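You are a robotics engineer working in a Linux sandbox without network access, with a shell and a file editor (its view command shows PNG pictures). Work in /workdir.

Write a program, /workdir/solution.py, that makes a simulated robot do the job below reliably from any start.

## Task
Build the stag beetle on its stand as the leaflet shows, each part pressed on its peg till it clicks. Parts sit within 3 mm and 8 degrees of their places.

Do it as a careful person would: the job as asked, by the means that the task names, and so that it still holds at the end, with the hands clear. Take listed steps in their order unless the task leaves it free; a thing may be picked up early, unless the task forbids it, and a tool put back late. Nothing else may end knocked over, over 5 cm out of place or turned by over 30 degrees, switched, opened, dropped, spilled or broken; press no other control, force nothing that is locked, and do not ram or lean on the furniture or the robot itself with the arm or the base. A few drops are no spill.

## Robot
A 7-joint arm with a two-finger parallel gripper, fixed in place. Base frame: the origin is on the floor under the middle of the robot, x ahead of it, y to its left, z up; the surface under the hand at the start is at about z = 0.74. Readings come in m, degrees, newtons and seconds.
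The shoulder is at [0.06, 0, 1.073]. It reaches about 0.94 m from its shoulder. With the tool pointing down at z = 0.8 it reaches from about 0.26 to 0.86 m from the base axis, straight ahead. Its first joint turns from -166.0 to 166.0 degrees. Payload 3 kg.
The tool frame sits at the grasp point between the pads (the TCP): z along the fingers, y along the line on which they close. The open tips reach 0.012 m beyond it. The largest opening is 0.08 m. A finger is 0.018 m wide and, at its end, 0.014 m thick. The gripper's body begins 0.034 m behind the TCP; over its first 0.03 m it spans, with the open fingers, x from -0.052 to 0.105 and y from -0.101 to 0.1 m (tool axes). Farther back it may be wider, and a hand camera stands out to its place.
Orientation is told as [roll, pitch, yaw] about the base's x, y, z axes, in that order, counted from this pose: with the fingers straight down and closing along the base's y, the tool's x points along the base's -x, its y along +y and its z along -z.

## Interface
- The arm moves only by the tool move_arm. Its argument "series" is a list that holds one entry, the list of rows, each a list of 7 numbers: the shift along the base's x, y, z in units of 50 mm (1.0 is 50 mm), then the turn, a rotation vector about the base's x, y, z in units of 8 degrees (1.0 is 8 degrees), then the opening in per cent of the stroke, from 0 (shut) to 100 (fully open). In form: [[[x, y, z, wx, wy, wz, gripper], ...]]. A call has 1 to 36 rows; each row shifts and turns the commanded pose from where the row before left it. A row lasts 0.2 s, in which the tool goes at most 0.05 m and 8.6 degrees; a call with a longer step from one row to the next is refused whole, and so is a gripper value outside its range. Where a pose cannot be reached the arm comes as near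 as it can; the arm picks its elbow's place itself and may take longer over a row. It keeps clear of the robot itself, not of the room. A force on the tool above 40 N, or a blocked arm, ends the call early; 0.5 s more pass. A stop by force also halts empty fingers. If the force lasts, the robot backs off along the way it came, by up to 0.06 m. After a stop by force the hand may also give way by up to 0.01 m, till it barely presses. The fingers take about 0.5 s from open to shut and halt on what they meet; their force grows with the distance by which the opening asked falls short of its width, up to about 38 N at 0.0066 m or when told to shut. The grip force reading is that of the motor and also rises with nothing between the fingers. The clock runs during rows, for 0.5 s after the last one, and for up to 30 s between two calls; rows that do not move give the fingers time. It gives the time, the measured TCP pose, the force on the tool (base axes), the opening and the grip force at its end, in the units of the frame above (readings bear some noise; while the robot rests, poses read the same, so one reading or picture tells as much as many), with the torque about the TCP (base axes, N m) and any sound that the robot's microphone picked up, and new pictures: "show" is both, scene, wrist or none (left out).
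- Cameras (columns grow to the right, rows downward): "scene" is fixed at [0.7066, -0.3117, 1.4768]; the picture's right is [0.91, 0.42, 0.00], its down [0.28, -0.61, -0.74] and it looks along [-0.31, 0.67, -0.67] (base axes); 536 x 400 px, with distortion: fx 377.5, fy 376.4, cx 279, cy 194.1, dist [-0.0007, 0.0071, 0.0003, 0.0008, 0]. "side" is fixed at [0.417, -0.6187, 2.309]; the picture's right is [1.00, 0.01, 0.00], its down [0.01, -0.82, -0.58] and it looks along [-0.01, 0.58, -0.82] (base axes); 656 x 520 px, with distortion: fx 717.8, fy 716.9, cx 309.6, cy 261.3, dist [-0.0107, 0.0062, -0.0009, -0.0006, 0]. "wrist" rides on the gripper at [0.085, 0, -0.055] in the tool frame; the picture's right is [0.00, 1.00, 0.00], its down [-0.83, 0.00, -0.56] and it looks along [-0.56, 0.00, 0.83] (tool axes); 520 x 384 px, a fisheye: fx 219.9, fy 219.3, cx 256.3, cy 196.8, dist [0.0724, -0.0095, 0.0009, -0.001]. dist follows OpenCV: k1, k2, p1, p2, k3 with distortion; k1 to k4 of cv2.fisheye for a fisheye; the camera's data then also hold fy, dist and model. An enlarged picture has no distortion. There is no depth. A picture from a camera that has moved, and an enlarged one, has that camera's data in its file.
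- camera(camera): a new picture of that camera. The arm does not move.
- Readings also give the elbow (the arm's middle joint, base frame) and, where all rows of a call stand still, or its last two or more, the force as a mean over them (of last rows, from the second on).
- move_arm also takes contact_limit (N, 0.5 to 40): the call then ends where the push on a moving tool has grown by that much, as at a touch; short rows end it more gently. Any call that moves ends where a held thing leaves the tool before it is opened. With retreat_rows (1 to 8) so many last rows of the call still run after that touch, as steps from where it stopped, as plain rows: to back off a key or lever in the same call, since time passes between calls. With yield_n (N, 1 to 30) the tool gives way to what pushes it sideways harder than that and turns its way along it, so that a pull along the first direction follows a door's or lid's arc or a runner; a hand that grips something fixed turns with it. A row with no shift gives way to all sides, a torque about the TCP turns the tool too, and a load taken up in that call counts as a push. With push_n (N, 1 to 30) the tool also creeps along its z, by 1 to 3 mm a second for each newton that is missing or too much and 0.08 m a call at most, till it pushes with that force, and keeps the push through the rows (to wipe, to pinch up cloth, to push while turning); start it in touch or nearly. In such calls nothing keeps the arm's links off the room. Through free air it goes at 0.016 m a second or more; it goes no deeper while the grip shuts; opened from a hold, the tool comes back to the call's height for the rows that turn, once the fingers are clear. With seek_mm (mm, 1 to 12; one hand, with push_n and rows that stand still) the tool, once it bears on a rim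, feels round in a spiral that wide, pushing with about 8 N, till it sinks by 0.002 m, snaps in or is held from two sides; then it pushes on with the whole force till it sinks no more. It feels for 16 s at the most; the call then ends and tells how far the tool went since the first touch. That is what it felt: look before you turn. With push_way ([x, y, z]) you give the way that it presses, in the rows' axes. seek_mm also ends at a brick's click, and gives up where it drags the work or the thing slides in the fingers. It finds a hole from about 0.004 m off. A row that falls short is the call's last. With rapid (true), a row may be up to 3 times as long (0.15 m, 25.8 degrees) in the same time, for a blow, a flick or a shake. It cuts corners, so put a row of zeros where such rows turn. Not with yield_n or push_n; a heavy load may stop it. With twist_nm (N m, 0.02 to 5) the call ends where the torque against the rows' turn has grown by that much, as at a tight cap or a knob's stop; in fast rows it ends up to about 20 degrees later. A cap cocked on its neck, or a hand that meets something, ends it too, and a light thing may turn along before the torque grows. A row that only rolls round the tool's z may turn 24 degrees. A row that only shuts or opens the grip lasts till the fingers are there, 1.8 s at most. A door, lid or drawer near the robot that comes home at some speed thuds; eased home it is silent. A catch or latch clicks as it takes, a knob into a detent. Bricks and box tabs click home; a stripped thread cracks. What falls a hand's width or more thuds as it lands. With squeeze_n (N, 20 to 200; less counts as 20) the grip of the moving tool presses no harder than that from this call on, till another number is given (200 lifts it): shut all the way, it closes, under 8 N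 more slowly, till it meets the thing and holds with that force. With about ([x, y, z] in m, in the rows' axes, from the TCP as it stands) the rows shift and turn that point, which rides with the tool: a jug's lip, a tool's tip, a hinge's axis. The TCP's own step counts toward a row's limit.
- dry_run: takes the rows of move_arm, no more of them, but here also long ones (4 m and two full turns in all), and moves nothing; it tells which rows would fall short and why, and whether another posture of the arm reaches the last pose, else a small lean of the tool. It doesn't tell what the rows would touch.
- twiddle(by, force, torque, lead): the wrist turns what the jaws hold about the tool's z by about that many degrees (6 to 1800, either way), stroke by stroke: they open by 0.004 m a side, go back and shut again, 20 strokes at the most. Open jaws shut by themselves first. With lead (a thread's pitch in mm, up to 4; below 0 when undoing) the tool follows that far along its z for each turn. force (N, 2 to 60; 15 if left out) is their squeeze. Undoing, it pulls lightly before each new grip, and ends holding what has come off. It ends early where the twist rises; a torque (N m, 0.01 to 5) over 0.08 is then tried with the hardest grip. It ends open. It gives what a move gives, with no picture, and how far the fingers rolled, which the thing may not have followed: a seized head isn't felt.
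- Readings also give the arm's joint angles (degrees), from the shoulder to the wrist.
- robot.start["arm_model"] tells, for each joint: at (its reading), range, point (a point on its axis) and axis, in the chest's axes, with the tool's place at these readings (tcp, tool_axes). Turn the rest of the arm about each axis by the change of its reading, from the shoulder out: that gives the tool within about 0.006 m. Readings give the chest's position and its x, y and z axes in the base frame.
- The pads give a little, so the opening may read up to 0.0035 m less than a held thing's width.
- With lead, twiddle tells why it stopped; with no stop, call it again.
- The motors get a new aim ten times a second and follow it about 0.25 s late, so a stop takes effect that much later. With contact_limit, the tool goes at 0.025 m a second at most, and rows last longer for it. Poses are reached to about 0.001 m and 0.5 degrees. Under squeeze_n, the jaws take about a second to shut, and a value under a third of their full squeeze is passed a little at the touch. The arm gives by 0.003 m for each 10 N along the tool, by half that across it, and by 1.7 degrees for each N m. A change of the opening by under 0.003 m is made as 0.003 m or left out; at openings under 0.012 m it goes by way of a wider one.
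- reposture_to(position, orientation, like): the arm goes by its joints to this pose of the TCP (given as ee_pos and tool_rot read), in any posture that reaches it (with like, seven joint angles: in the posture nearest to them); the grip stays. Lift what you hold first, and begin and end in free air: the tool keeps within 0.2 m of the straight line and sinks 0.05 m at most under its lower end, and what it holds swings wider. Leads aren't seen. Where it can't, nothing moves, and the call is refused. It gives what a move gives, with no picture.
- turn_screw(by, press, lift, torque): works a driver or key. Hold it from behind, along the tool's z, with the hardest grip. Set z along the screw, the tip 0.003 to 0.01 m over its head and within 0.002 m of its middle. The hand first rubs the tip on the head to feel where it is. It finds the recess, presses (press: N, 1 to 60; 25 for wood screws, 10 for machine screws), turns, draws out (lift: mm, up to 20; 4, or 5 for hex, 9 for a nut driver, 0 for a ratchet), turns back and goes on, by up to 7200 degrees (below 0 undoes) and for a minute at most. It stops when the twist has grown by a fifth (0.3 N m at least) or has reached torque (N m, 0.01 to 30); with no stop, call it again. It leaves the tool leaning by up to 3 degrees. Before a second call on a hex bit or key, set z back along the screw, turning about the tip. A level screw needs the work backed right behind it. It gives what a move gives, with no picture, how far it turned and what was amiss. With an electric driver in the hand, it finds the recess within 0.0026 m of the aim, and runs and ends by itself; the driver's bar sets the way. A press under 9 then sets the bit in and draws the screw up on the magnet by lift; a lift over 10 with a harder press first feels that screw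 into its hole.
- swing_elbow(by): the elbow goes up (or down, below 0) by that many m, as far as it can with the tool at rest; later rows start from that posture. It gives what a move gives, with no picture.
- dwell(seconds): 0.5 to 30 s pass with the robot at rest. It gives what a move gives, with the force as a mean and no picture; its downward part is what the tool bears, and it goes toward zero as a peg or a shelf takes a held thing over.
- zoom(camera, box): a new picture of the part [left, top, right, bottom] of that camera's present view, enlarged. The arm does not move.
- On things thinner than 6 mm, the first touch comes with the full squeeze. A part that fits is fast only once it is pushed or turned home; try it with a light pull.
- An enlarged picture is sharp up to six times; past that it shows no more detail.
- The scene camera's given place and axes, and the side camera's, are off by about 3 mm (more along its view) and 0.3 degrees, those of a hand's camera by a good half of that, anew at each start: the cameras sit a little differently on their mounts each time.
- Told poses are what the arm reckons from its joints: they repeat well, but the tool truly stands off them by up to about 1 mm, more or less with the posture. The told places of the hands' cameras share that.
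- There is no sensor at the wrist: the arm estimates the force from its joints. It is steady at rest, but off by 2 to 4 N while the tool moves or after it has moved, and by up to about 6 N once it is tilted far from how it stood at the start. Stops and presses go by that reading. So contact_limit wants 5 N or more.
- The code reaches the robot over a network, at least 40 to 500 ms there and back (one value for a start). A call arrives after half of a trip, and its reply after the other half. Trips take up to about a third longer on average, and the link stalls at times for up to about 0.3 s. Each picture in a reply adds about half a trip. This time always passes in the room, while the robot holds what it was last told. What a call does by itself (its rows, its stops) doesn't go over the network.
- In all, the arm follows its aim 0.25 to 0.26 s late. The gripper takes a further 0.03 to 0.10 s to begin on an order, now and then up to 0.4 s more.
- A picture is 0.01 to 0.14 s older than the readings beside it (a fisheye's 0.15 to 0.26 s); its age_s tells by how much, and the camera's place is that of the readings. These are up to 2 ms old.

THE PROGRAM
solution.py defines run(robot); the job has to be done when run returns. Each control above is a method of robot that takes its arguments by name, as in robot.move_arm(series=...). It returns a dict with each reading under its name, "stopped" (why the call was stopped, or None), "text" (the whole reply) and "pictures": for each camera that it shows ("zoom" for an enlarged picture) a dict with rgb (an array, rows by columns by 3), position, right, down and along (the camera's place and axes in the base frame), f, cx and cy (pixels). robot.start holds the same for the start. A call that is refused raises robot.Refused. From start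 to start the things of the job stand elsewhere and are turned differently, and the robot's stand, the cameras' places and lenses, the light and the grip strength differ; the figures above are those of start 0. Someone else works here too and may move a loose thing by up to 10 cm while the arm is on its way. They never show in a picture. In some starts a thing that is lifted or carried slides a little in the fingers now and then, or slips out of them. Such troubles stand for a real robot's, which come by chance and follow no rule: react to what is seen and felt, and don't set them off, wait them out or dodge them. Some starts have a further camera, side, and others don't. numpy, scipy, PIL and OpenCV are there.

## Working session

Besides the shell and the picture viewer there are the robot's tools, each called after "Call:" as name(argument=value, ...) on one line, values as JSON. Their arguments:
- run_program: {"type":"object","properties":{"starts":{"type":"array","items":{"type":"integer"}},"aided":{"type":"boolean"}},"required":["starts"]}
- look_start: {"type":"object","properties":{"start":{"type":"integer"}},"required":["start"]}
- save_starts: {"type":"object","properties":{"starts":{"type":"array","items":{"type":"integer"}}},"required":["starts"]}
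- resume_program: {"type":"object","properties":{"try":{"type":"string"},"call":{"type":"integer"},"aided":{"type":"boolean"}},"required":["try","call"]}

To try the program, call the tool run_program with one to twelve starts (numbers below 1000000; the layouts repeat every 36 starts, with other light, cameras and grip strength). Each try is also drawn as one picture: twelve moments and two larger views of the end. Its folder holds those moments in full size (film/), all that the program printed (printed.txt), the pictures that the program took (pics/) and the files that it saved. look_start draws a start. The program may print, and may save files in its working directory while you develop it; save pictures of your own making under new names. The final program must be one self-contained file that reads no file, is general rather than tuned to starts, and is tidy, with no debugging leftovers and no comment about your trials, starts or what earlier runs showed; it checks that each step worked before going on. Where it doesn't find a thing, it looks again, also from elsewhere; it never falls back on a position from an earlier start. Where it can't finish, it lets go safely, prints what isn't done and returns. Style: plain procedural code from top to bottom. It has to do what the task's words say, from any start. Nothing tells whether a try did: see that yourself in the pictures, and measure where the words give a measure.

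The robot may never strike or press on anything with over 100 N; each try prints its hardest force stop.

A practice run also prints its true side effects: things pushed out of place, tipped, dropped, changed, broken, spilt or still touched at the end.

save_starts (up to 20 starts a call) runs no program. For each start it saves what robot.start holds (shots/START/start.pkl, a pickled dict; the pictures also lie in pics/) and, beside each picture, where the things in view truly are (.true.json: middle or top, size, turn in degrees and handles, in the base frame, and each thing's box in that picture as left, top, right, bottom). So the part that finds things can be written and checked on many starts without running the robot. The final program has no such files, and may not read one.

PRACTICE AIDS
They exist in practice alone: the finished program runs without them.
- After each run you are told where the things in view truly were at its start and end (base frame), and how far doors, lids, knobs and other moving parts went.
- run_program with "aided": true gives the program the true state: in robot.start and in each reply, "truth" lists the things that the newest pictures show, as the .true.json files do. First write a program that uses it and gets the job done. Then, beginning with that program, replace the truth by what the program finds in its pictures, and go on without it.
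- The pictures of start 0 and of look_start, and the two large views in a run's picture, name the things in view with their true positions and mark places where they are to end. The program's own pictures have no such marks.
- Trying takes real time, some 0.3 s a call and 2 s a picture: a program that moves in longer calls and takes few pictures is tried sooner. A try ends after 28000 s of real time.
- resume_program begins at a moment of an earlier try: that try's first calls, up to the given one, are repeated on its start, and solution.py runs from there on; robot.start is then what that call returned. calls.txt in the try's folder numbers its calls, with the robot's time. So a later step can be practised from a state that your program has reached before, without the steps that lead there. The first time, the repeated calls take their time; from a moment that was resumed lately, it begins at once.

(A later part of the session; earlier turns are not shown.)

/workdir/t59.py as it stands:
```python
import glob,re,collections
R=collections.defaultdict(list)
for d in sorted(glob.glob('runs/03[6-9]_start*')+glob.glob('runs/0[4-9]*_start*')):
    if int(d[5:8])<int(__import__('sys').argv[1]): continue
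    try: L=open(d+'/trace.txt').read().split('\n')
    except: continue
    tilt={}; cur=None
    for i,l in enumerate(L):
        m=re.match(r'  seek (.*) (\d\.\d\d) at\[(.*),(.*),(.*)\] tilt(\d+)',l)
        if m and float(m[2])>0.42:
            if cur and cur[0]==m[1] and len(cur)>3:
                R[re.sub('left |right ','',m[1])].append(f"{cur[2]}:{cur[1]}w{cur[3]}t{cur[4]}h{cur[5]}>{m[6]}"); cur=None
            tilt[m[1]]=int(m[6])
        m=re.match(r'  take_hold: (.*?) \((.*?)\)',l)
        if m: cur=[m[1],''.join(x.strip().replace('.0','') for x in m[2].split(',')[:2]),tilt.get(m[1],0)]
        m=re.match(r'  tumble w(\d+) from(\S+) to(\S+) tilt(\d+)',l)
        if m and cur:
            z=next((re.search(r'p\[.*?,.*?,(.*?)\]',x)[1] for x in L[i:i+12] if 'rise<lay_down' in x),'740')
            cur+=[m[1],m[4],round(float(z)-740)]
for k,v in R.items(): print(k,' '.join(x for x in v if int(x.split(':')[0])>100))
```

```bash
cd /workdir && python3 t59.py 37 2>&1 | tail -70; cat t60.py; python3 t60.py runs/048_start110/job707.pkl "right jaw" 2>&1 | head -40
```

```text
neck shield 108:51w61t168h20>173 176:01w24t69h52>83
feeler 171:01w14t72h17>173 173:3-1w5t71h18>173 173:01w14t74h18>173 173:3-1w5t71h17>173 173:01w14t74h17>172
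middle leg 175:2-1w6t66h67>0 174:0-1w14t75h103>166 166:21w6t77h68>0
name plate 178:71w18t66h17>102 178:71w18t67h59>0
jaw 168:2-1w11t69h59>0 174:0-1w14t72h71>175 175:0-1w14t66h68>175 175:0-1w14t65h70>177 177:0-1w14t62h70>170 175:21w11t61h58>170 166:0-1w14t64h69>174 173:01w14t72h60>168 168:21w11t65h58>178 178:0-1w14t66h68>174 174:2-1w11t82h108>155 173:0-1w14t72h77>170 170:0-1w14t77h74>170 170:0-1w14t70h71>172 172:0-1w14t61h63>164 173:0-1w14t71h71>166 171:0-1w14t70h73>173 173:2-1w11t70h53>169 169:0-1w14t70h71>92 161:2-1w11t126h37>172 172:0-1w14t68h69>0
front leg 176:0-1w14t70h98>176 176:0-1w14t70h99>173 173:0-1w14t60h67>0 175:01w14t78h100>175 175:3-1w6t83h55>175 175:01w14t62h0>0 176:21w6t64h60>91 176:21w6t72h18>176 176:21w6t72h68>91 173:01w14t68h71>90
abdomen 142:0-1w36t82h31>94
head 
wing case 177:3-1w39t66h62>0 177:31w39t65h61>0
exec(open('dv.py').read())
job=pickle.load(open(sys.argv[1],'rb')); shape_stand(job['fitted']); name=sys.argv[2]; job['lost'].discard(name)
T=job['poses'][name]; P=obstacles(job,[name]); print(round(tilt_of(T)))
for k,(F,w) in enumerate(pinch_lines(name)): print(k,F[:3,3].round(),F[:3,1].round(2),round(w,1))
G=releases(job,name,loose_grips(job,name,T)); best={}
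for g in sorted(G,key=lambda g:g['cost']):
    if g['key'] not in best:
        best[g['key']]=1; Rl=g['release']; B=apply(Rl,SURFACES[name]); low=SURFACES[name][B[:,2].argmin()]
        print(g['key'][1:],round(g['cost']),'tilt',round(tilt_of(Rl)),'drop',round(B[:,2].min()),'mid',round(B[:,2].mean()),'low',low.round(),'strain',strain(job,T@g['pose'],g['width'],g['opening'],P).round() if np.isfinite(strain(job,T@g['pose'],g['width'],g['opening'],P)) and strain(job,T@g['pose'],g['width'],g['opening'],P) else strain(job,T@g['pose'],g['width'],g['opening'],P))
175
0 [ 0. -0.  3.] [-1.  0.  0.] 14.0
1 [0. 0. 6.] [0. 0. 1.] 11.0
2 [12. 24.  3.] [-0.87  0.5   0.  ] 11.5
3 [17. 48.  3.] [-0.98 -0.17  0.  ] 8.8
4 [ 3. 64.  2.] [-0.34 -0.94  0.  ] 13.5
(0, -1, 0) 55 tilt 57 drop 0 mid 39 low [-1. 73.  0.] strain 19.0
(2, -1, 0) 88 tilt 60 drop 26 mid 61 low [-1. 73.  0.] strain inf
(2, 1, 0) 88 tilt 60 drop 29 mid 66 low [-6. -7.  0.] strain inf
(0, 1, 0) 104 tilt 63 drop 55 mid 89 low [-6. -7.  0.] strain inf
(4, 1, 0) 147 tilt 55 drop 84 mid 97 low [21. 29.  0.] strain 22.0
(4, -1, 0) 181 tilt 106 drop 1 mid 33 low [ 6. -7. 10.] strain 4.0
```

```bash
cd /workdir && cat src/b_shapes.py; cat x_flip.py
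```

```text
# ---------------------------------------------------------------- shapes
# A shape is a list of coloured convex solids. A part's origin is the mouth of its socket, and
# its axes are the stand's when it sits in its place: x to the right, y towards the head.

def prism(outline, levels):
    """Stacks copies of an outline at the (height, scale) levels."""
    outline = np.asarray(outline, float)
    middle = (outline.max(0) + outline.min(0)) / 2
    return np.vstack([np.c_[middle + (outline - middle) * k, np.full(len(outline), z)] for z, k in levels])


def block(x, y, sx, sy, z0, z1):
    return prism([(x + a * sx / 2, y + b * sy / 2) for a in (-1, 1) for b in (-1, 1)], [(z0, 1), (z1, 1)])


def bevelled(x, y, sx, sy, z0, z1, b=0.5):
    return np.vstack([block(x, y, sx, sy - 2 * b, z0 + b, z1 - b), block(x, y, sx - 2 * b, sy, z0 + b, z1 - b),
                      block(x, y, sx - 2 * b, sy - 2 * b, z0, z1)])


def peg(x, y, sx, sy, z0, z1):
    return np.vstack([block(x, y, sx, sy, z0, z1 - 2), block(x, y, sx - 2.4, sy - 2.4, z0, z1)])


def rounded(x, y, sx, sy, r):
    a = np.radians(np.arange(0, 91, 22.5))
    corner = np.c_[sx / 2 - r + r * np.cos(a), sy / 2 - r + r * np.sin(a)]
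    return np.vstack([corner, corner[::-1] * (-1, 1), -corner, corner[::-1] * (1, -1)]) + (x, y)


def knob(x, y, r, z0, z1):
    return prism(rounded(x, y, 2 * r, 2 * r, r), [(z0, 1), (z1 - 1, 1), (z1, 0.6)])


def both_sides(half):
    return half + [(-x, y) for x, y in half[::-1] if x]


def smooth(outline):
    n = len(outline)
    return CubicSpline(np.arange(n + 1), outline + outline[:1], bc_type="periodic")(np.arange(3 * n) / 3)


def limb(colour, stations):
    """Upright sides and a round back, through the (x, y, half width, height) stations."""
    stations = np.array(stations, float)
    way = np.gradient(stations[:, :2], axis=0)
    way /= np.linalg.norm(way, axis=1, keepdims=True)
    a = np.radians(np.arange(0, 181, 30))
    across, up = np.r_[1, np.cos(a), -1], np.r_[0, 0.55 + 0.45 * np.sin(a), 0]
    rings = [np.c_[x - dy * w * across, y + dx * w * across, h * up] for (x, y, w, h), (dx, dy) in zip(stations, way)]
    return [(colour, np.vstack(pair)) for pair in zip(rings, rings[1:])]


def stripe(colour, half, r):
    """A thin square band along a path and its mirror image."""
    path = [(-x, y, z) for x, y, z in half[:0:-1]] + half
    rings = [[(x, y + a, z + b) for a in (-r, r) for b in (-r, r)] for x, y, z in path]
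    return [(colour, np.vstack(pair)) for pair in zip(rings, rings[1:])]


def hub(colour):
    return [(colour, bevelled(0, 0, 14, 14, 0, 11)), ("hole", block(0, 0, 6.4, 6.4, 10.9, 11.02))]


def leg(colour, thigh, knee, shin, foot):
    return hub(colour) + limb("black", thigh) + [("black", knob(*knee))] + limb("black", shin) + limb("black", foot)


LIMB_PEGS = {"hind leg": ("blue", 20, -4), "middle leg": ("yellow", 20, 20), "front leg": ("red", 20, 51),
             "jaw": ("rust", 11.5, 94), "feeler": ("green", 28, 82)}
BODY_PEGS = {"abdomen": -42, "thorax": 8, "neck shield": 51, "head": 76}
DECK = 36

RIGHT_PARTS = {
    "hind leg": leg("blue",
                    [(6.7, -3.9, 3.6, 10.3), (13.9, -8.1, 5.3, 11.7), (21.6, -12.7, 6.0, 12.2),
                     (29.2, -17.2, 5.4, 11.1), (36.1, -21.3, 3.9, 9.5)], (37.7, -22.2, 4.0, 0, 9.1),
                    [(38.5, -26.3, 2.5, 8.2), (47.2, -70.2, 3.9, 7.8)],
                    [(47.6, -70.7, 1.9, 4.9), (67.5, -101.4, 1.9, 3.6)]),
    "middle leg": leg("yellow",
                      [(6.9, -0.5, 3.8, 9.9), (14.9, -0.8, 5.3, 11.8), (23.7, -1.4, 6.1, 12.0),
                       (32.4, -1.9, 5.3, 11.2), (40.4, -2.3, 3.9, 9.2)], (41.8, -2.4, 4.0, 0, 9.1),
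                      [(44.1, -5.3, 2.5, 8.2), (67.4, -36.4, 3.9, 8.0)],
                      [(67.8, -36.6, 1.9, 5.1), (96.5, -53.3, 1.8, 3.7)]),
    "front leg": leg("red",
                     [(6.7, 1.8, 3.5, 10.4), (13.1, 3.5, 5.0, 12.0), (20.4, 5.5, 5.9, 12.7),
                      (27.9, 7.6, 5.2, 11.8), (34.0, 9.2, 3.8, 10.1)], (36.0, 9.8, 4.0, 0, 9.4),
                     [(37.7, 13.4, 2.4, 8.6), (54.0, 47.7, 3.8, 8.2)],
                     [(54.3, 48.1, 1.9, 5.1), (72.5, 71.4, 1.9, 3.7)]),
    "jaw": hub("rust")
    + limb("rust", [(0.8, 6.2, 4.6, 11.1), (9.2, 18.4, 6.0, 12.4), (16.3, 30.8, 5.5, 11.7), (17.8, 41.8, 4.9, 11.3),
                    (16.2, 52.1, 4.1, 10.1), (9.1, 64.8, 3.6, 7.6), (-1.8, 72.5, 0.7, 4.2)])
    + limb("rust", [(12.8, 39.8, 4.0, 11.1), (-0.1, 43.0, 0.3, 2.8)])
    + limb("rust", [(12.1, 55.9, 1.8, 5.8), (-0.5, 58.3, 0.6, 3.6)]),
    "feeler": leg("green", [(6.7, 2.6, 2.3, 9.2), (25.9, 10.3, 2.3, 8.2)], (27.0, 10.7, 2.8, 0, 8.4),
                  [(27.5, 13.3, 1.8, 6.2), (29.0, 25.8, 1.7, 5.8)], [(25.6, 25.9, 4.7, 6.8), (27.5, 37.1, 5.0, 4.7)]),
    "wing": hub("amber")
    + limb("ochre", [(6.9, 1.0, 3.3, 11.0), (45.0, 4.5, 3.1, 8.3), (74.0, 1.2, 1.7, 6.2), (96.7, -3.7, 1.0, 3.0)])
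    + [("amber", prism(smooth([(7.7, -3.2), (29.8, 0.3), (59.8, 1.9), (90.4, 0), (108.8, -7.9), (117.4, -21.2),
                               (103.9, -35.1), (75.0, -41.0), (47.7, -37.0), (22.4, -20.9)]), [(0, 1), (1.8, 1)]))],
    "wing case": hub("rust") + limb("rust", [(7.2, 0.1, 4.7, 10.6), (16.0, 1.5, 5.8, 10.4)])
    + [("rust", prism(smooth([(11.5, 0.8), (22.2, 14.4), (44.6, 24.6), (71.9, 28.0), (93.9, 21.2), (104.8, 10.7),
                              (94.7, -0.2), (72.4, -9.0), (44.1, -11.9), (20.9, -8.6)]),
                      [(0, 1), (8.0, 1), (11.2, 0.94), (14.0, 0.57), (16.0, 0.20)]))],
}

MIDDLE_PARTS = {
    "thorax": [("black", block(0, 0, 23.8, 40, 0, 12.6)),
               ("black", prism(rounded(0, 0.9, 55.4, 47.5, 11.4), [(12.6, 1), (17, 1), (18, 0.97)])),
               ("black", block(0, 14, 38.6, 14.8, 18, 29.3))]
    + [("tan", peg(x, -11.1, 6, 6, 18, 27.2)) for x in (-12, 12)]
    + [("rust", peg(x, 14, 6, 6, 29.5, 38.7)) for x in (-12, 12)],
    "abdomen": [("brown", block(0, -0.7, 30.5, 35.7, 0, 8.8)),
                ("brown", prism(smooth(both_sides([(0, 24.5), (16.8, 21.6), (22.9, 12.5), (23.6, -2.1), (19.6, -19.0),
                                                   (10.1, -31.3), (0, -35.1)])),
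                                [(8.0, 1), (15.5, 1), (17.9, 0.91), (20.5, 0.60), (22.0, 0.20)]))],
    "head": [("black", block(0, 0.5, 29.3, 17.8, 0, 11.9)), ("black", block(0, 15.9, 3.3, 16.7, 0, 11.5)),
             ("black", prism(smooth(both_sides([(0, 26.8), (22.3, 24.5), (33.9, 17.5), (38.6, 7.6), (36.5, -3.5),
                                                (24.6, -7.2), (0, -7.9)])),
                             [(11.0, 1), (17.6, 1), (20.1, 0.94), (22.6, 0.73), (24.0, 0.30)]))]
    + [("orange", knob(x, 12.2, 4.4, 20.5, 22.8)) for x in (-29.3, 29.3)],
    "neck shield": [("black", block(0, 0, 23.4, 24, 0, 11.2)),
                    ("black", prism(smooth(both_sides([(0, 14.6), (18.4, 13.7), (28.0, 9.5), (30.4, -0.7),
                                                       (28.3, -9.7), (20.2, -14.7), (0, -16.0)])),
                                    [(11.0, 1), (17.6, 1), (22.0, 0.91), (24.0, 0.79), (27.0, 0.30)]))]
    + stripe("yellow", [(0, -11.3, 25.7), (18.0, -11.3, 24.6), (27.0, -11.3, 20.3)], 1.0),
    "name plate": [("black", block(0, 0, 63.6, 17.7, 0, 14.6)), ("label", block(0, 0, 59.9, 14.0, 15, 15.2))],
}

STAND = ([("wood", prism(rounded(0, 0, 110, 225, 20), [(0, 1), (18, 1)])),
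          ("brown", prism(both_sides([(14, -64), (27.5, -13), (28.5, 57), (28.5, 72)]), [(31, 1), (DECK, 1)])),
          ("brown", prism(both_sides([(28.5, 57), (35, 72), (35, 89), (19, 101)]), [(31, 1), (DECK, 1)])),
          ("white", peg(0, -95, 16, 6, 18, 24.5))]
         + [(colour, peg(s * x, y, 6, 6, DECK, DECK + 9)) for colour, x, y in LIMB_PEGS.values() for s in (-1, 1)]
         + [("white", peg(0, y, 8, 10, DECK, DECK + 8)) for y in BODY_PEGS.values()])

FINGER = [("black", block(0, 5, 18.6, 10, -8.5, 12.2)), ("grey", block(0, 12, 18.6, 4.6, -8.5, 12.2)),
          ("grey", np.vstack([block(0, 11, 19, 8, -8, -6), block(0, 14, 22, 26, -40, -24)]))]
PALM = [("grey", block(0, 0, 38, 202, -70, -34))]


def solid(colour, corners):
    hull = ConvexHull(corners)
    corners = corners[hull.vertices]
    middle = (corners.max(0) + corners.min(0)) / 2
    return {"colour": colour, "corners": corners, "planes": np.unique(hull.equations.round(5), axis=0),
            "square": len(corners) <= 24 and (abs(hull.equations[:, :2]) > 0.9999).any(0).all(),
            "faces": hull.points[hull.simplices], "middle": middle,
            "radius": np.linalg.norm(corners - middle, axis=1).max()}


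def surface_points(shape, spacing):
    """The corners and points strewn over the faces, about a spacing apart."""
    faces = np.vstack([s["faces"] for s in shape])
    area = np.linalg.norm(np.cross(faces[:, 1] - faces[:, 0], faces[:, 2] - faces[:, 0]), axis=1) / 2
    chance = np.random.default_rng(0)
    faces = faces[chance.choice(len(faces), int(area.sum() / spacing ** 2), p=area / area.sum())]
    strewn = np.einsum("ij,ijk->ik", chance.dirichlet((1, 1, 1), len(faces)), faces)
    return np.vstack([strewn] + [s["corners"] for s in shape])


SHAPES = {name: [solid(*s) for s in solids]
          for name, solids in {**MIDDLE_PARTS, "bare stand": STAND, "finger": FINGER, "palm": PALM}.items()}
SEATS = {"name plate": pose(0, -95, 18), **{name: pose(0, y, DECK) for name, y in BODY_PEGS.items()}}
RIGHT_SEATS = {"wing": (12, -3.1, 54), "wing case": (12, 22, 65.5),
               **{kind: (x, y, DECK) for kind, (_, x, y) in LIMB_PEGS.items()}}
for kind, solids in RIGHT_PARTS.items():
    for side, sign in (("left", -1), ("right", 1)):
        SHAPES[f"{side} {kind}"] = [solid(colour, corners * (sign, 1, 1)) for colour, corners in solids]
        SEATS[f"{side} {kind}"] = pose(*np.multiply(RIGHT_SEATS[kind], (sign, 1, 1)))
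SURFACES = {name: surface_points(shape, 1.6) for name, shape in SHAPES.items()}

ORDER = ["left hind leg", "right hind leg", "left middle leg", "right middle leg", "left front leg",
         "right front leg", "left jaw", "right jaw", "left feeler", "right feeler", "thorax", "abdomen", "head",
         "neck shield", "name plate", "left wing", "right wing", "left wing case", "right wing case"]


def shape_stand(fitted):
    """Makes the shape called "stand" that of the bare stand with these parts on it."""
    SHAPES["stand"] = SHAPES["bare stand"] + [solid(s["colour"], apply(SEATS[name], s["corners"]))
                                              for name in fitted for s in SHAPES[name]]
    SURFACES["stand"] = np.vstack([SURFACES["bare stand"][SURFACES["bare stand"][:, 2] > 9]]
                                  + [apply(SEATS[name], SURFACES[name]) for name in fitted])


import inspect
_src = open("/workdir/src/g_plan.py").read()
_src = _src[_src.index("def releases"):_src.index("def letting_go")].replace("def releases", "def _spoil").replace("    outcome = (0.6", "    tilts = 180 - tilts\n    outcome = (0.6")
exec(_src)
_releases = releases
NAMES = ["left feeler", "head", "left wing case", "neck shield", "name plate", "thorax", "abdomen", "left jaw", "left wing", "left front leg"]


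def _run(robot):
    global releases
    job = begin(robot); _J["job"] = job; survey(job)
    for name in [n for n in NAMES if n in job["poses"]]:
        dlog("==", name, "real0s lost[] call%d" % robot.n)
        releases = _spoil
        for k in range(3):
            if not find(job, name) or tilt_of(job["poses"][name]) > 140 or not set_upright(job, name):
                break
            put_back(job)
        releases = _releases
        dlog("  RIGHTING")
        for k in range(7):
            if not find(job, name) or lies_flat(job, name) or not set_upright(job, name):
                break
            put_back(job)
        dlog("  RESULT", name, k, is_known(job, name) and lies_flat(job, name), robot.truth.get(name) or robot.truth.get("beetle " + name))
        if job["held"] or not is_known(job, name):
            break
```

```bash
cd /workdir && cp -r src src_ctx12 && cat ed.py dv.py t30.py; cat src/e_find.py | sed -n 1,200p
```

```text
def sub(f,a,b,n=1):
    f='/workdir/'+f if '/' in f or not f[1]=='_' else '/workdir/src/'+f
    s=open(f).read(); assert s.count(a)>=1,(f,a); open(f,'w').write(s.replace(a,b) if n==0 else s.replace(a,b,n))
def redef(f,name,new):
    import re
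    f='/workdir/src/'+f; s=open(f).read(); m=re.search(r'^def '+name+r'\(.*?(?=^\S|\Z)',s[0:],re.S|re.M)
    i=m.start(); k=re.search(r'\n\n\n(?=\S)|\n*\Z',s[i:]); open(f,'w').write(s[:i]+new.strip('\n')+s[i+k.start():])
import glob,pickle,time,sys,os
for f in sorted(glob.glob('/workdir/src/[a-z]*_*.py')): exec(compile(open(f).read(),f,'exec'))
from mont import mont
import tru
ORIGIN={'right front leg':(-33.6,-32),'right middle leg':(-45.3,24),'right hind leg':(-30.4,48.4),'right feeler':(-12.5,-14.7),'right jaw':(-7.3,-32.5),'right wing':(-56,18),'right wing case':(-49.5,-9.5),'abdomen':(0,5.3),'head':(0,-9.2),'neck shield':(0,0.7),'thorax':(0,-0.9)}
for k,v in list(ORIGIN.items()):
    if k.startswith('right'): ORIGIN['left'+k[5:]]=(-v[0],v[1])
def true_poses(T):
    out={}
    for t in (T.values() if isinstance(T,dict) else T):
        n=t['name'].replace('beetle ','')
        if n in SHAPES: out[n]=pose(t['centre'][0]*1e3,t['centre'][1]*1e3,t['foot_top_z'][0]*1e3,t['yaw'])@pose(*ORIGIN.get(n,(0,0)))
    return out
def soften(v):
    v['soft']=np.sqrt(cv2.GaussianBlur(v['rgb'].astype(np.float32),(0,0),0.8)+25); return v
def surveys():
    for f in sorted(glob.glob('runs/01[34]_start*/log.pkl')):
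        s=int(f.split('start')[1].split('/')[0]); mat,L=pickle.load(open(f,'rb'))
        yield s,mat,[soften(v) for t,v in L if t=='survey'],[soften(v) for t,v in L if t=='stand']
def draw(v,scene,others=None,im=None,col=(255,255,0)):
    im=np.ascontiguousarray(v['rgb'][:,:,::-1]).copy() if im is None else im
    for n,T in scene:
        P,N,_=outline(v,n,T,[o for o in (scene if others is None else others) if o[1] is not T]+v.get('fingers',[]))
        for p in project(v,apply(T,P)): cv2.circle(im,(int(p[0]*16),int(p[1]*16)),10,col,-1,cv2.LINE_AA,4)
    return im
def get_cast(mat,V):
    g=apply(mat,plane_grid(np.arange(-410,411,5),np.arange(-140,141,5)))
    w=np.median(np.vstack([(lambda r,s:(r/r.mean(-1,keepdims=True))[s&(r.max(-1)<250)])(*top_view(v,g)) for v in V]),0)
    return w/w.mean()
def crop(v,n,T,size=220,others=[],text=''):
    px=project(v,apply(T,SURFACES[n])); c=(px.max(0)+px.min(0))/2; h=max(np.ptp(px,axis=0))/2*1.25; k=size/2/h
    M=np.array([[k,0,size/2-k*c[0]],[0,k,size/2-k*c[1]]]); im=cv2.warpAffine(np.ascontiguousarray(v['rgb'][:,:,::-1]),M,(size,size),flags=cv2.INTER_CUBIC)
    P,N,_=outline(v,n,T,list(others)+v.get('fingers',[]))
    for p in project(v,apply(T,P))*k+M[:,2]: cv2.circle(im,(int(p[0]*16),int(p[1]*16)),12,(255,255,0),-1,cv2.LINE_AA,4)
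    cv2.putText(im,text,(2,12),0,.42,(0,0,255)); return im
def calib(views,S):
    def setup(x): return [({**v,'pose':v['pose']@twist(x[:3],x[3:6])},'stand',S@pose(*x[6:]),v['fingers']) for v in views]
    x=align(setup,(2,2,2,.2,.2,.2,4,4,1,2),(14,10,7,5,3,2,2)); return x,[edge_share(*it)[0] for it in setup(x)]
def oldsets(name):
    out=[]
    for f in ('cal7.pkl','cal7b.pkl','cal16.pkl'):
        L,T,x=pickle.load(open(f,'rb')); P=true_poses(T)
        if name not in P: continue
        V=[]
        for l in L:
            if l[0].replace('beetle ','')==name:
                v=view_of(l[1]['pictures']['zoom']); v['pose']=v['pose']@twist(x[:3],x[3:6]); v['fingers']=[]
                if in_picture(v,project(v,apply(P[name],middle_of(name))),60): V.append(v)
        if V: out.append((V,raised(P[name],x[9]-740)))
    return out
def jobs(pat='runs/016_start*/log.pkl'):
    for f in sorted(glob.glob(pat)):
        job,(V,E)=pickle.load(open(f,'rb'))
        for v in V+[v for e in E for v in e]: soften(v)
        yield int(f.split('start')[1].split('/')[0]),job,V,E
def plan_view(job,extra=(),text=''):
    C=apply(inverse(job['mat']),np.vstack([job['room'],things_as_points(job),*extra])); C=C[np.argsort(C[:,2])]
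    im=np.zeros((480,1400,3),np.uint8); col=cv2.applyColorMap((np.clip(C[:,2]/150+.08,0,1)*255).astype(np.uint8)[:,None],cv2.COLORMAP_TURBO)[:,0]
    u=(C[:,0]+700).astype(int); w=(280-C[:,1]).astype(int); m=(u>=0)&(u<1399)&(w>=0)&(w<479)
    for du in (0,1):
        for dv in (0,1): im[w[m]+dv,u[m]+du]=col[m]
    cv2.putText(im,text,(2,14),0,.5,(255,255,255)); return im
shape_stand([])
def load_view(d,v):
    calls=[int(l.split()[0][1:]) for l in open(d+'/trace.txt') if l[0]=='#' and l.split()[1]=='zoom']
    files=sorted(glob.glob(d+'/pics/*_zoom.png'),key=lambda f:int(os.path.basename(f).split('_')[0])); files=files[len(files)-len(calls):]
    v=dict(v); v['rgb']=np.ascontiguousarray(cv2.imread(files[calls.index(v['n'])])[:,:,::-1]); return soften(v)
def load_fit(d,F,k):
    V,name,T,others,pivot,spread,search,out,fitted=F[k]; shape_stand(fitted)
    return [load_view(d,v) for v in V],name,T,others,pivot,spread,search,out
# righting simulation: real planning (travel too), ideal handling, quasi-static falls.  t30.py seed count
exec(open('dv.py').read())
def lr(H):
    U=H@DOWN; y=U[:3,1]; yaw=np.degrees(np.arctan2(-y[0],y[1])); roll=np.degrees(np.arcsin(y[2])); L=twist(turn=(-roll,0,0))@pose(yaw=-yaw)@U
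    return round(rotation_of(L)[1]),round(roll)
LINE=[]
def move(job,targets,opening=None,*a,**k):
    if targets: job['tool']=job['aim']=targets[-1]
    if opening is not None: job['opening']=job['width']=opening
    return True
def take_hold(job,name,grip):
    T=job['poses'][name]@grip['pose']
    if not travel(job,backed(T,55),grip['opening']): LINE.append('NOAPPROACH'); job['failed'].append(grip['key']); return False
    job['tool']=job['aim']=T; job['width']=grip['width']; return True
_tr=travel
def travel(job,*a,**k):
    ok=_tr(job,*a,**k)
    if not ok: LINE.append('TRAVELFAIL'+('H' if job['held'] else '')); pickle.dump((job,a),open('tfail.pkl','wb'))
    return ok
_ld=lay_down
def lay_down(job,spot):
    g=job['grip']; LINE.append(f"w{g['width']:.0f}{lr(job['source']@g['pose'])}>{lr(spot@g['pose'])}t{tilt_of(spot):.0f}d{np.linalg.norm((spot-job['source'])[:2,3]):.0f}".replace(' ','')); _ld(job,spot)
def rest(job,name,T):
    d=resting_directions(name)[(DIRECTIONS@-T[2,:3]).argmax()]; d=np.array([0,0,-1.]) if d[2]<-.97 else d
    R=np.eye(4); R[:3,:3]=Rotation.align_vectors([(0,0,-1)],[T[:3,:3]@d])[0].as_matrix(); m=pose(*apply(T,middle_of(name)))
    U=m@R@inverse(m)@T; return raised(U,job['mat'][2,3]-apply(U,SURFACES[name])[:,2].min())
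if __name__=='__main__':
  rng=np.random.default_rng(int(sys.argv[1])); files=sorted(glob.glob('runs/03[23]_start*/job*.pkl'))
  for it in range(int(sys.argv[2])):
    f=files[rng.integers(len(files))]; job=pickle.load(open(f,'rb')); job.update(joints=[0]*7,failed=[],guesses={}); shape_stand(job['fitted'])
    left=[n for n in ORDER if n not in job['fitted']]; name=left[0]
    if job['held'] or job['lost'] or job.get('on peg') or name not in job['poses']: continue
    c=apply(job['poses'].pop(name),middle_of(name)); pts=KDTree(obstacles(job)[:,:2])
    for k in range(300):
        R=np.eye(4); R[:3,:3]=Rotation.random(random_state=rng).as_matrix(); T=rest(job,name,pose(*c+rng.normal(0,10+k/4,3))@R@pose(*-middle_of(name)))
        B=apply(T,SURFACES[name])
        if tilt_of(T)>20 and pts.query(B[::5,:2])[0].min()>3 and (abs(apply(inverse(job['mat']),B)[:,:2])<(440,170)).all(): break
    else: continue
    job['poses'][name]=T; LINE.clear(); t=time.time(); job['tool']=job['aim']=home_pose(job); LINE.append(f"{tilt_of(T):.0f}"); t0=tilt_of(T)
    for k in range(6):
        if not set_upright(job,name): LINE.append('NOWAY'); pickle.dump((job,name),open(f'noway{sys.argv[1]}_{it}.pkl','wb')); break
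        put_back(job); job['lost'].clear(); job['poses'][name]=T=rest(job,name,job['poses'][name]); LINE.append(f"={tilt_of(T):.0f}"); job['tool']=job['aim']=home_pose(job)
        if tilt_of(T)<5: break
    print(it,'ok ' if tilt_of(T)<5 else 'BAD',name,apply(inverse(job['mat']),c)[:2].round().astype(int).tolist(),f'{time.time()-t:.0f}s',' '.join(LINE),flush=True)


# ---------------------------------------------------------------- recognising parts

# The darkness of the words STAG BEETLE, in cells 1 mm wide and 2 mm high.
LETTERING = ["26353447351482115433411265461472332732332562447100273230",
             "26762149113568149113311176472482401934100560038000193400",
             "34363148225117526435611175373472242832411561047224273240"]


def tones(rgb, white):
    r, g, b = np.moveaxis(np.log(rgb / white + 0.08), -1, 0)
    return np.stack([r - g, g - b, (r + g + b) / 3], -1)


def expose(view, cast):
    """Notes the colour that the mat has in this picture, going by the mat and the wood in it."""
    rgb = cv2.resize(view["rgb"], None, fx=0.2, fy=0.2, interpolation=cv2.INTER_AREA).reshape(-1, 3)
    view["white"] = cast * np.percentile(rgb.mean(1), 80)
    for _ in range(2):
        t = tones(rgb, view["white"])
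        level = np.r_[t[(abs(t[:, :2]) < 0.045).all(1), 2] - 0.08,
                      t[(abs(t[:, :2] - PAINTS["wood"][:2]) < 0.07).all(1), 2] + 0.28]
        if len(level) > 100:
            view["white"] = view["white"] * np.exp(np.percentile(level, 60))


def likeness(t, colour):
    alike = 0.8 * (t[..., 2] > 0.17) if colour == "label" else 0
    for hue_a, hue_b, light, tolerance in [PAINTS[colour], *SHEENS.get(colour, [])]:
        hue = ((t[..., 0] - hue_a) ** 2 + (t[..., 1] - hue_b) ** 2) / tolerance ** 2
        alike = np.maximum(alike, np.exp(-0.5 * hue - 8 * np.maximum(abs(t[..., 2] - light) - 0.2, 0) ** 2))
    return alike


def middle_of(name):
    return (SURFACES[name].max(0) + SURFACES[name].min(0)) / 2


def radius_of(name):
    return np.linalg.norm(SURFACES[name] - middle_of(name), axis=1).max()


def painted_points(view, name, T, others=()):
    """For each colour of the shape, pixels well inside its visible patches."""
    pixels = project(view, apply(T, SURFACES[name]))
    low, high = pixels.min(0).clip(0, 2000), pixels.max(0).clip(1, 2000)
    step = max(np.sqrt(np.prod(high - low)) / 90, 0.5)
    grid = plane_grid(np.arange(low[0], high[0] + step, step), np.arange(low[1], high[1] + step, step))[..., :2]
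    depth, colours = first_hit(view, grid.reshape(-1, 2), [(name, T)])
    colours[first_hit(view, grid.reshape(-1, 2), others)[0] < depth] = ""
    patches = {}
    for colour in sorted(set(colours) & set(PAINTS)):
        patch = (colours.reshape(grid.shape[:2]) == colour) & in_picture(view, grid)
        inside = grid[cv2.erode(patch.astype(np.uint8), np.ones((3, 3)), borderValue=0) > 0]
        if len(inside) > 3:
            patches[colour] = inside
    return patches


def edge_share(view, name, T, others=()):
    """The share of the outline that lies on edges, and the length of outline in view, in mm."""
    scale = view["f"] / np.linalg.norm(apply(T, middle_of(name)) - view["pose"][:3, 3])
    slack = max(0.55 * scale, 1.0)
    points, _, edges, weight = nearest_edges(view, name, T, others, np.ceil(2 * slack))
    miss = np.linalg.norm(project(view, apply(T, points)) - edges, axis=1)
    return np.exp(-0.5 * (miss[weight > 0] / slack) ** 2).sum() / max(len(miss), 1), 3 * len(miss) / scale


def agreement(view, name, T, others=()):
    """How well the picture shows the shape at this pose, from 0 to 1."""
    paint = [likeness(tones(sample(view["rgb"], pixels[None, ::len(pixels) // 500 + 1]), view["white"]), colour).mean()
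             for colour, pixels in painted_points(view, name, T, others).items()]
    if not paint:
        return 0.0
    return edge_share(view, name, T, others)[0] * np.sqrt(np.mean(np.minimum(np.array(paint) / 0.6, 1)))


def settle(views, name, T, others=(), reach=7.0):
    """Fits a shape's place on the table and its turn about the upright, from a pose up to the reach off."""
    middle = pose(*apply(T, middle_of(name)))

    def moved(x):
        return middle @ pose(x[0], x[1], 0, x[2]) @ inverse(middle) @ T

    spread = (reach, reach, reach * 40 / radius_of(name))
    return moved(align(lambda x: [(v, name, moved(x), [*others, *v["fingers"]]) for v in views],
                       spread, (4, 3, 2), spread))


def template(name):
    """The top view as marks: (channel, weight, x, y), where a channel is a colour or an edge's direction."""
    middle = middle_of(name)
    view = {"pose": pose(*middle + (0, 0, 1000)) @ DOWN, "f": 2000.0, "cx": 300, "cy": 300,
            "rgb": np.zeros((600, 600, 3))}
    points, normals, _ = outline(view, name, np.eye(4))
    picked = np.linspace(0, len(points) - 1, 44).astype(int)
    marks = [(np.degrees(np.arctan2(ny, -nx)), 0.5 / 44, *(p - middle)[:2])
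             for p, (nx, ny) in zip(points[picked], normals[picked])]
    patches = painted_points(view, name, np.eye(4))
    for colour, pixels in patches.items():
        n = int(np.clip(np.sqrt(len(pixels)) / 2, 6, 18))
        picked = np.random.default_rng(0).choice(len(pixels), n)
        marks += [(colour, 0.5 / len(patches) / n, (300 - u) / 2, (v - 300) / 2) for u, v in pixels[picked]]
    return marks


def channels(view, points, scene):
    """Maps of each colour's likeness and each edge direction beside the scene, at every second point of a grid."""
    rgb, seen = top_view(view, points)
    pixels = project(view, points[1::3, 1::3])
    hidden = np.isfinite(first_hit(view, pixels.reshape(-1, 2), scene)[0]).reshape(pixels.shape[:2])
    seen &= cv2.resize(hidden.astype(np.uint8), seen.shape[::-1], interpolation=cv2.INTER_NEAREST) == 0
    t = tones(cv2.GaussianBlur(rgb, (0, 0), 0.7), view["white"]).astype(np.float32)
    maps = {colour: cv2.dilate(likeness(t, colour) * seen, np.ones((3, 3))) for colour in PAINTS}
    gx, gy = (cv2.Sobel(t * np.float32([1.5, 1.5, 1]), -1, *d) / 8 for d in ((1, 0), (0, 1)))
    xx, yy, xy = (gx * gx).sum(-1), (gy * gy).sum(-1), (gx * gy).sum(-1)
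    strength, direction = np.clip(np.sqrt(xx + yy) / 0.08 - 0.2, 0, 1) * seen, np.arctan2(2 * xy, xx - yy)
    for k in range(12):
        fits = np.exp(6 * (np.cos(direction - np.radians(30 * k)) - 1))
        maps[k] = cv2.dilate((strength * fits).astype(np.float32), np.ones((4, 4)))
    return {key: np.pad((image[::2, ::2] * 255).astype(np.uint16), 90) for key, image in maps.items()}


def candidates(view, mat, templates, known):
    """For each name, the few (score, pose) at which its top view fits the picture best beside the known things."""
    height, width = view["rgb"].shape[:2]
    ground = ground_behind(view, np.array([(0, 0), (width, 0), (0, height), (width, height)]), mat)
    low, high = np.maximum(ground.min(0), (-680, -230)), np.minimum(ground.max(0), (680, 280))
    found, maps = {name: [] for name in templates}, {}
    if (high - low < 20).any():
        return found
    for name, marks in templates.items():
        level = {"stand": 37, "name plate": 12}.get(name, 18 if name in MIDDLE_PARTS else 7)
        grid = plane_grid(np.arange(low[0], high[0]), np.arange(low[1], high[1]), level)
        if level not in maps:
            maps[level] = channels(view, apply(mat, grid), [*view["fingers"], *known.items()])
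        grid = grid[::2, ::2]
        rows, columns = grid.shape[:2]
        peaks = []
        for yaw in range(0, 360, 5 if radius_of(name) > 45 else 8):
            total = np.zeros((rows, columns), np.uint16)
            spots = 90 + np.round(apply(pose(yaw=yaw), [(*m[2:], 0) for m in marks]) / 2).astype(int)
            for (key, weight, _, _), (u, v, _) in zip(marks, spots):
                key = key if key in PAINTS else round((key + yaw) / 15) % 12
                total += maps[level][key][v:v + rows, u:u + columns] * round(weight * 220)
            for _ in range(2):
                _, score, _, (u, v) = cv2.minMaxLoc(total)
                peaks.append((score / 255 / 220, *grid[v, u, :2], yaw))
                cv2.circle(total, (u, v), 10, 0, -1)
        kept = []
        for peak in sorted(peaks, reverse=True):
            if len(kept) < 4 and all(np.hypot(*np.subtract(peak, k)[1:3]) > 15 or abs(wrap(peak[3] - k[3])) > 25
                                     for k in kept):
                kept.append(peak)
        found[name] = [(score, mat @ pose(x, y, 0, yaw) @ pose(*-middle_of(name)[:2])) for score, x, y, yaw in kept]
    return found


def lettering_match(view, T):
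    """How well the name plate's words read the right way up at this pose, from -1 to 1."""
    label = top_view(view, apply(T, plane_grid(np.arange(-30, 30, 0.25), np.arange(5, -5, -0.25), 15)))[0].sum(-1) + 1
    ink = 1 - label / cv2.morphologyEx(label, cv2.MORPH_CLOSE, np.ones((9, 9)))
    words = np.array([[int(c) for c in row] for row in LETTERING], np.float32).repeat(8, 0).repeat(4, 1)
    return cv2.matchTemplate(cv2.GaussianBlur(ink, (0, 0), 1.5), words, cv2.TM_CCOEFF_NORMED).max()


def readable(views, name, T, least=0.0):
    """The pose, turned about if that makes the name plate's words read the right way up, and at least so well."""
    if name != "name plate" or tilt_of(T) > 20:
        return T
    as_it_is, turned = (max(lettering_match(view, U) for view in views) for U in (T, T @ pose(yaw=180)))
    return T @ pose(yaw=180) if turned > max(as_it_is, least) else T


def overlap(name, T, other, U):
    """Whether two things would lie in the same place."""
    if np.linalg.norm(apply(T, middle_of(name)) - apply(U, middle_of(other))) > radius_of(name) + radius_of(other):
        return False
    a, b = ({*map(tuple, apply(V, SURFACES[n])[:, :2] // 3)} for n, V in ((name, T), (other, U)))
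    return len(a & b) > 0.4 * min(len(a), len(b))


def recognise(views, mat, names, known):
    """The poses of those named things that the pictures show, apart from where the known things lie."""
    rough, templates = {name: [] for name in names}, {name: template(name) for name in names}
    for view in views:
        for name, found in candidates(view, mat, templates, known).items():
            rough[name] += [(score, T, view) for score, T in found]
    rated = []
    for name in names:
        free = [c for c in rough[name] if not any(overlap(name, c[1], *thing) for thing in known.items())]
        for _, T, view in sorted(free, key=lambda c: -c[0])[:8]:
            T = settle([view], name, T)
            rated.append((agreement(view, name, T, view["fingers"]), name, T))
    poses = {}
    for score, name, T in sorted(rated, key=lambda r: -r[0]):
        if score > 0.45 and name not in poses and not any(overlap(name, T, *thing) for thing in poses.items()):
            poses[name] = readable(views, name, T)
    return poses
```

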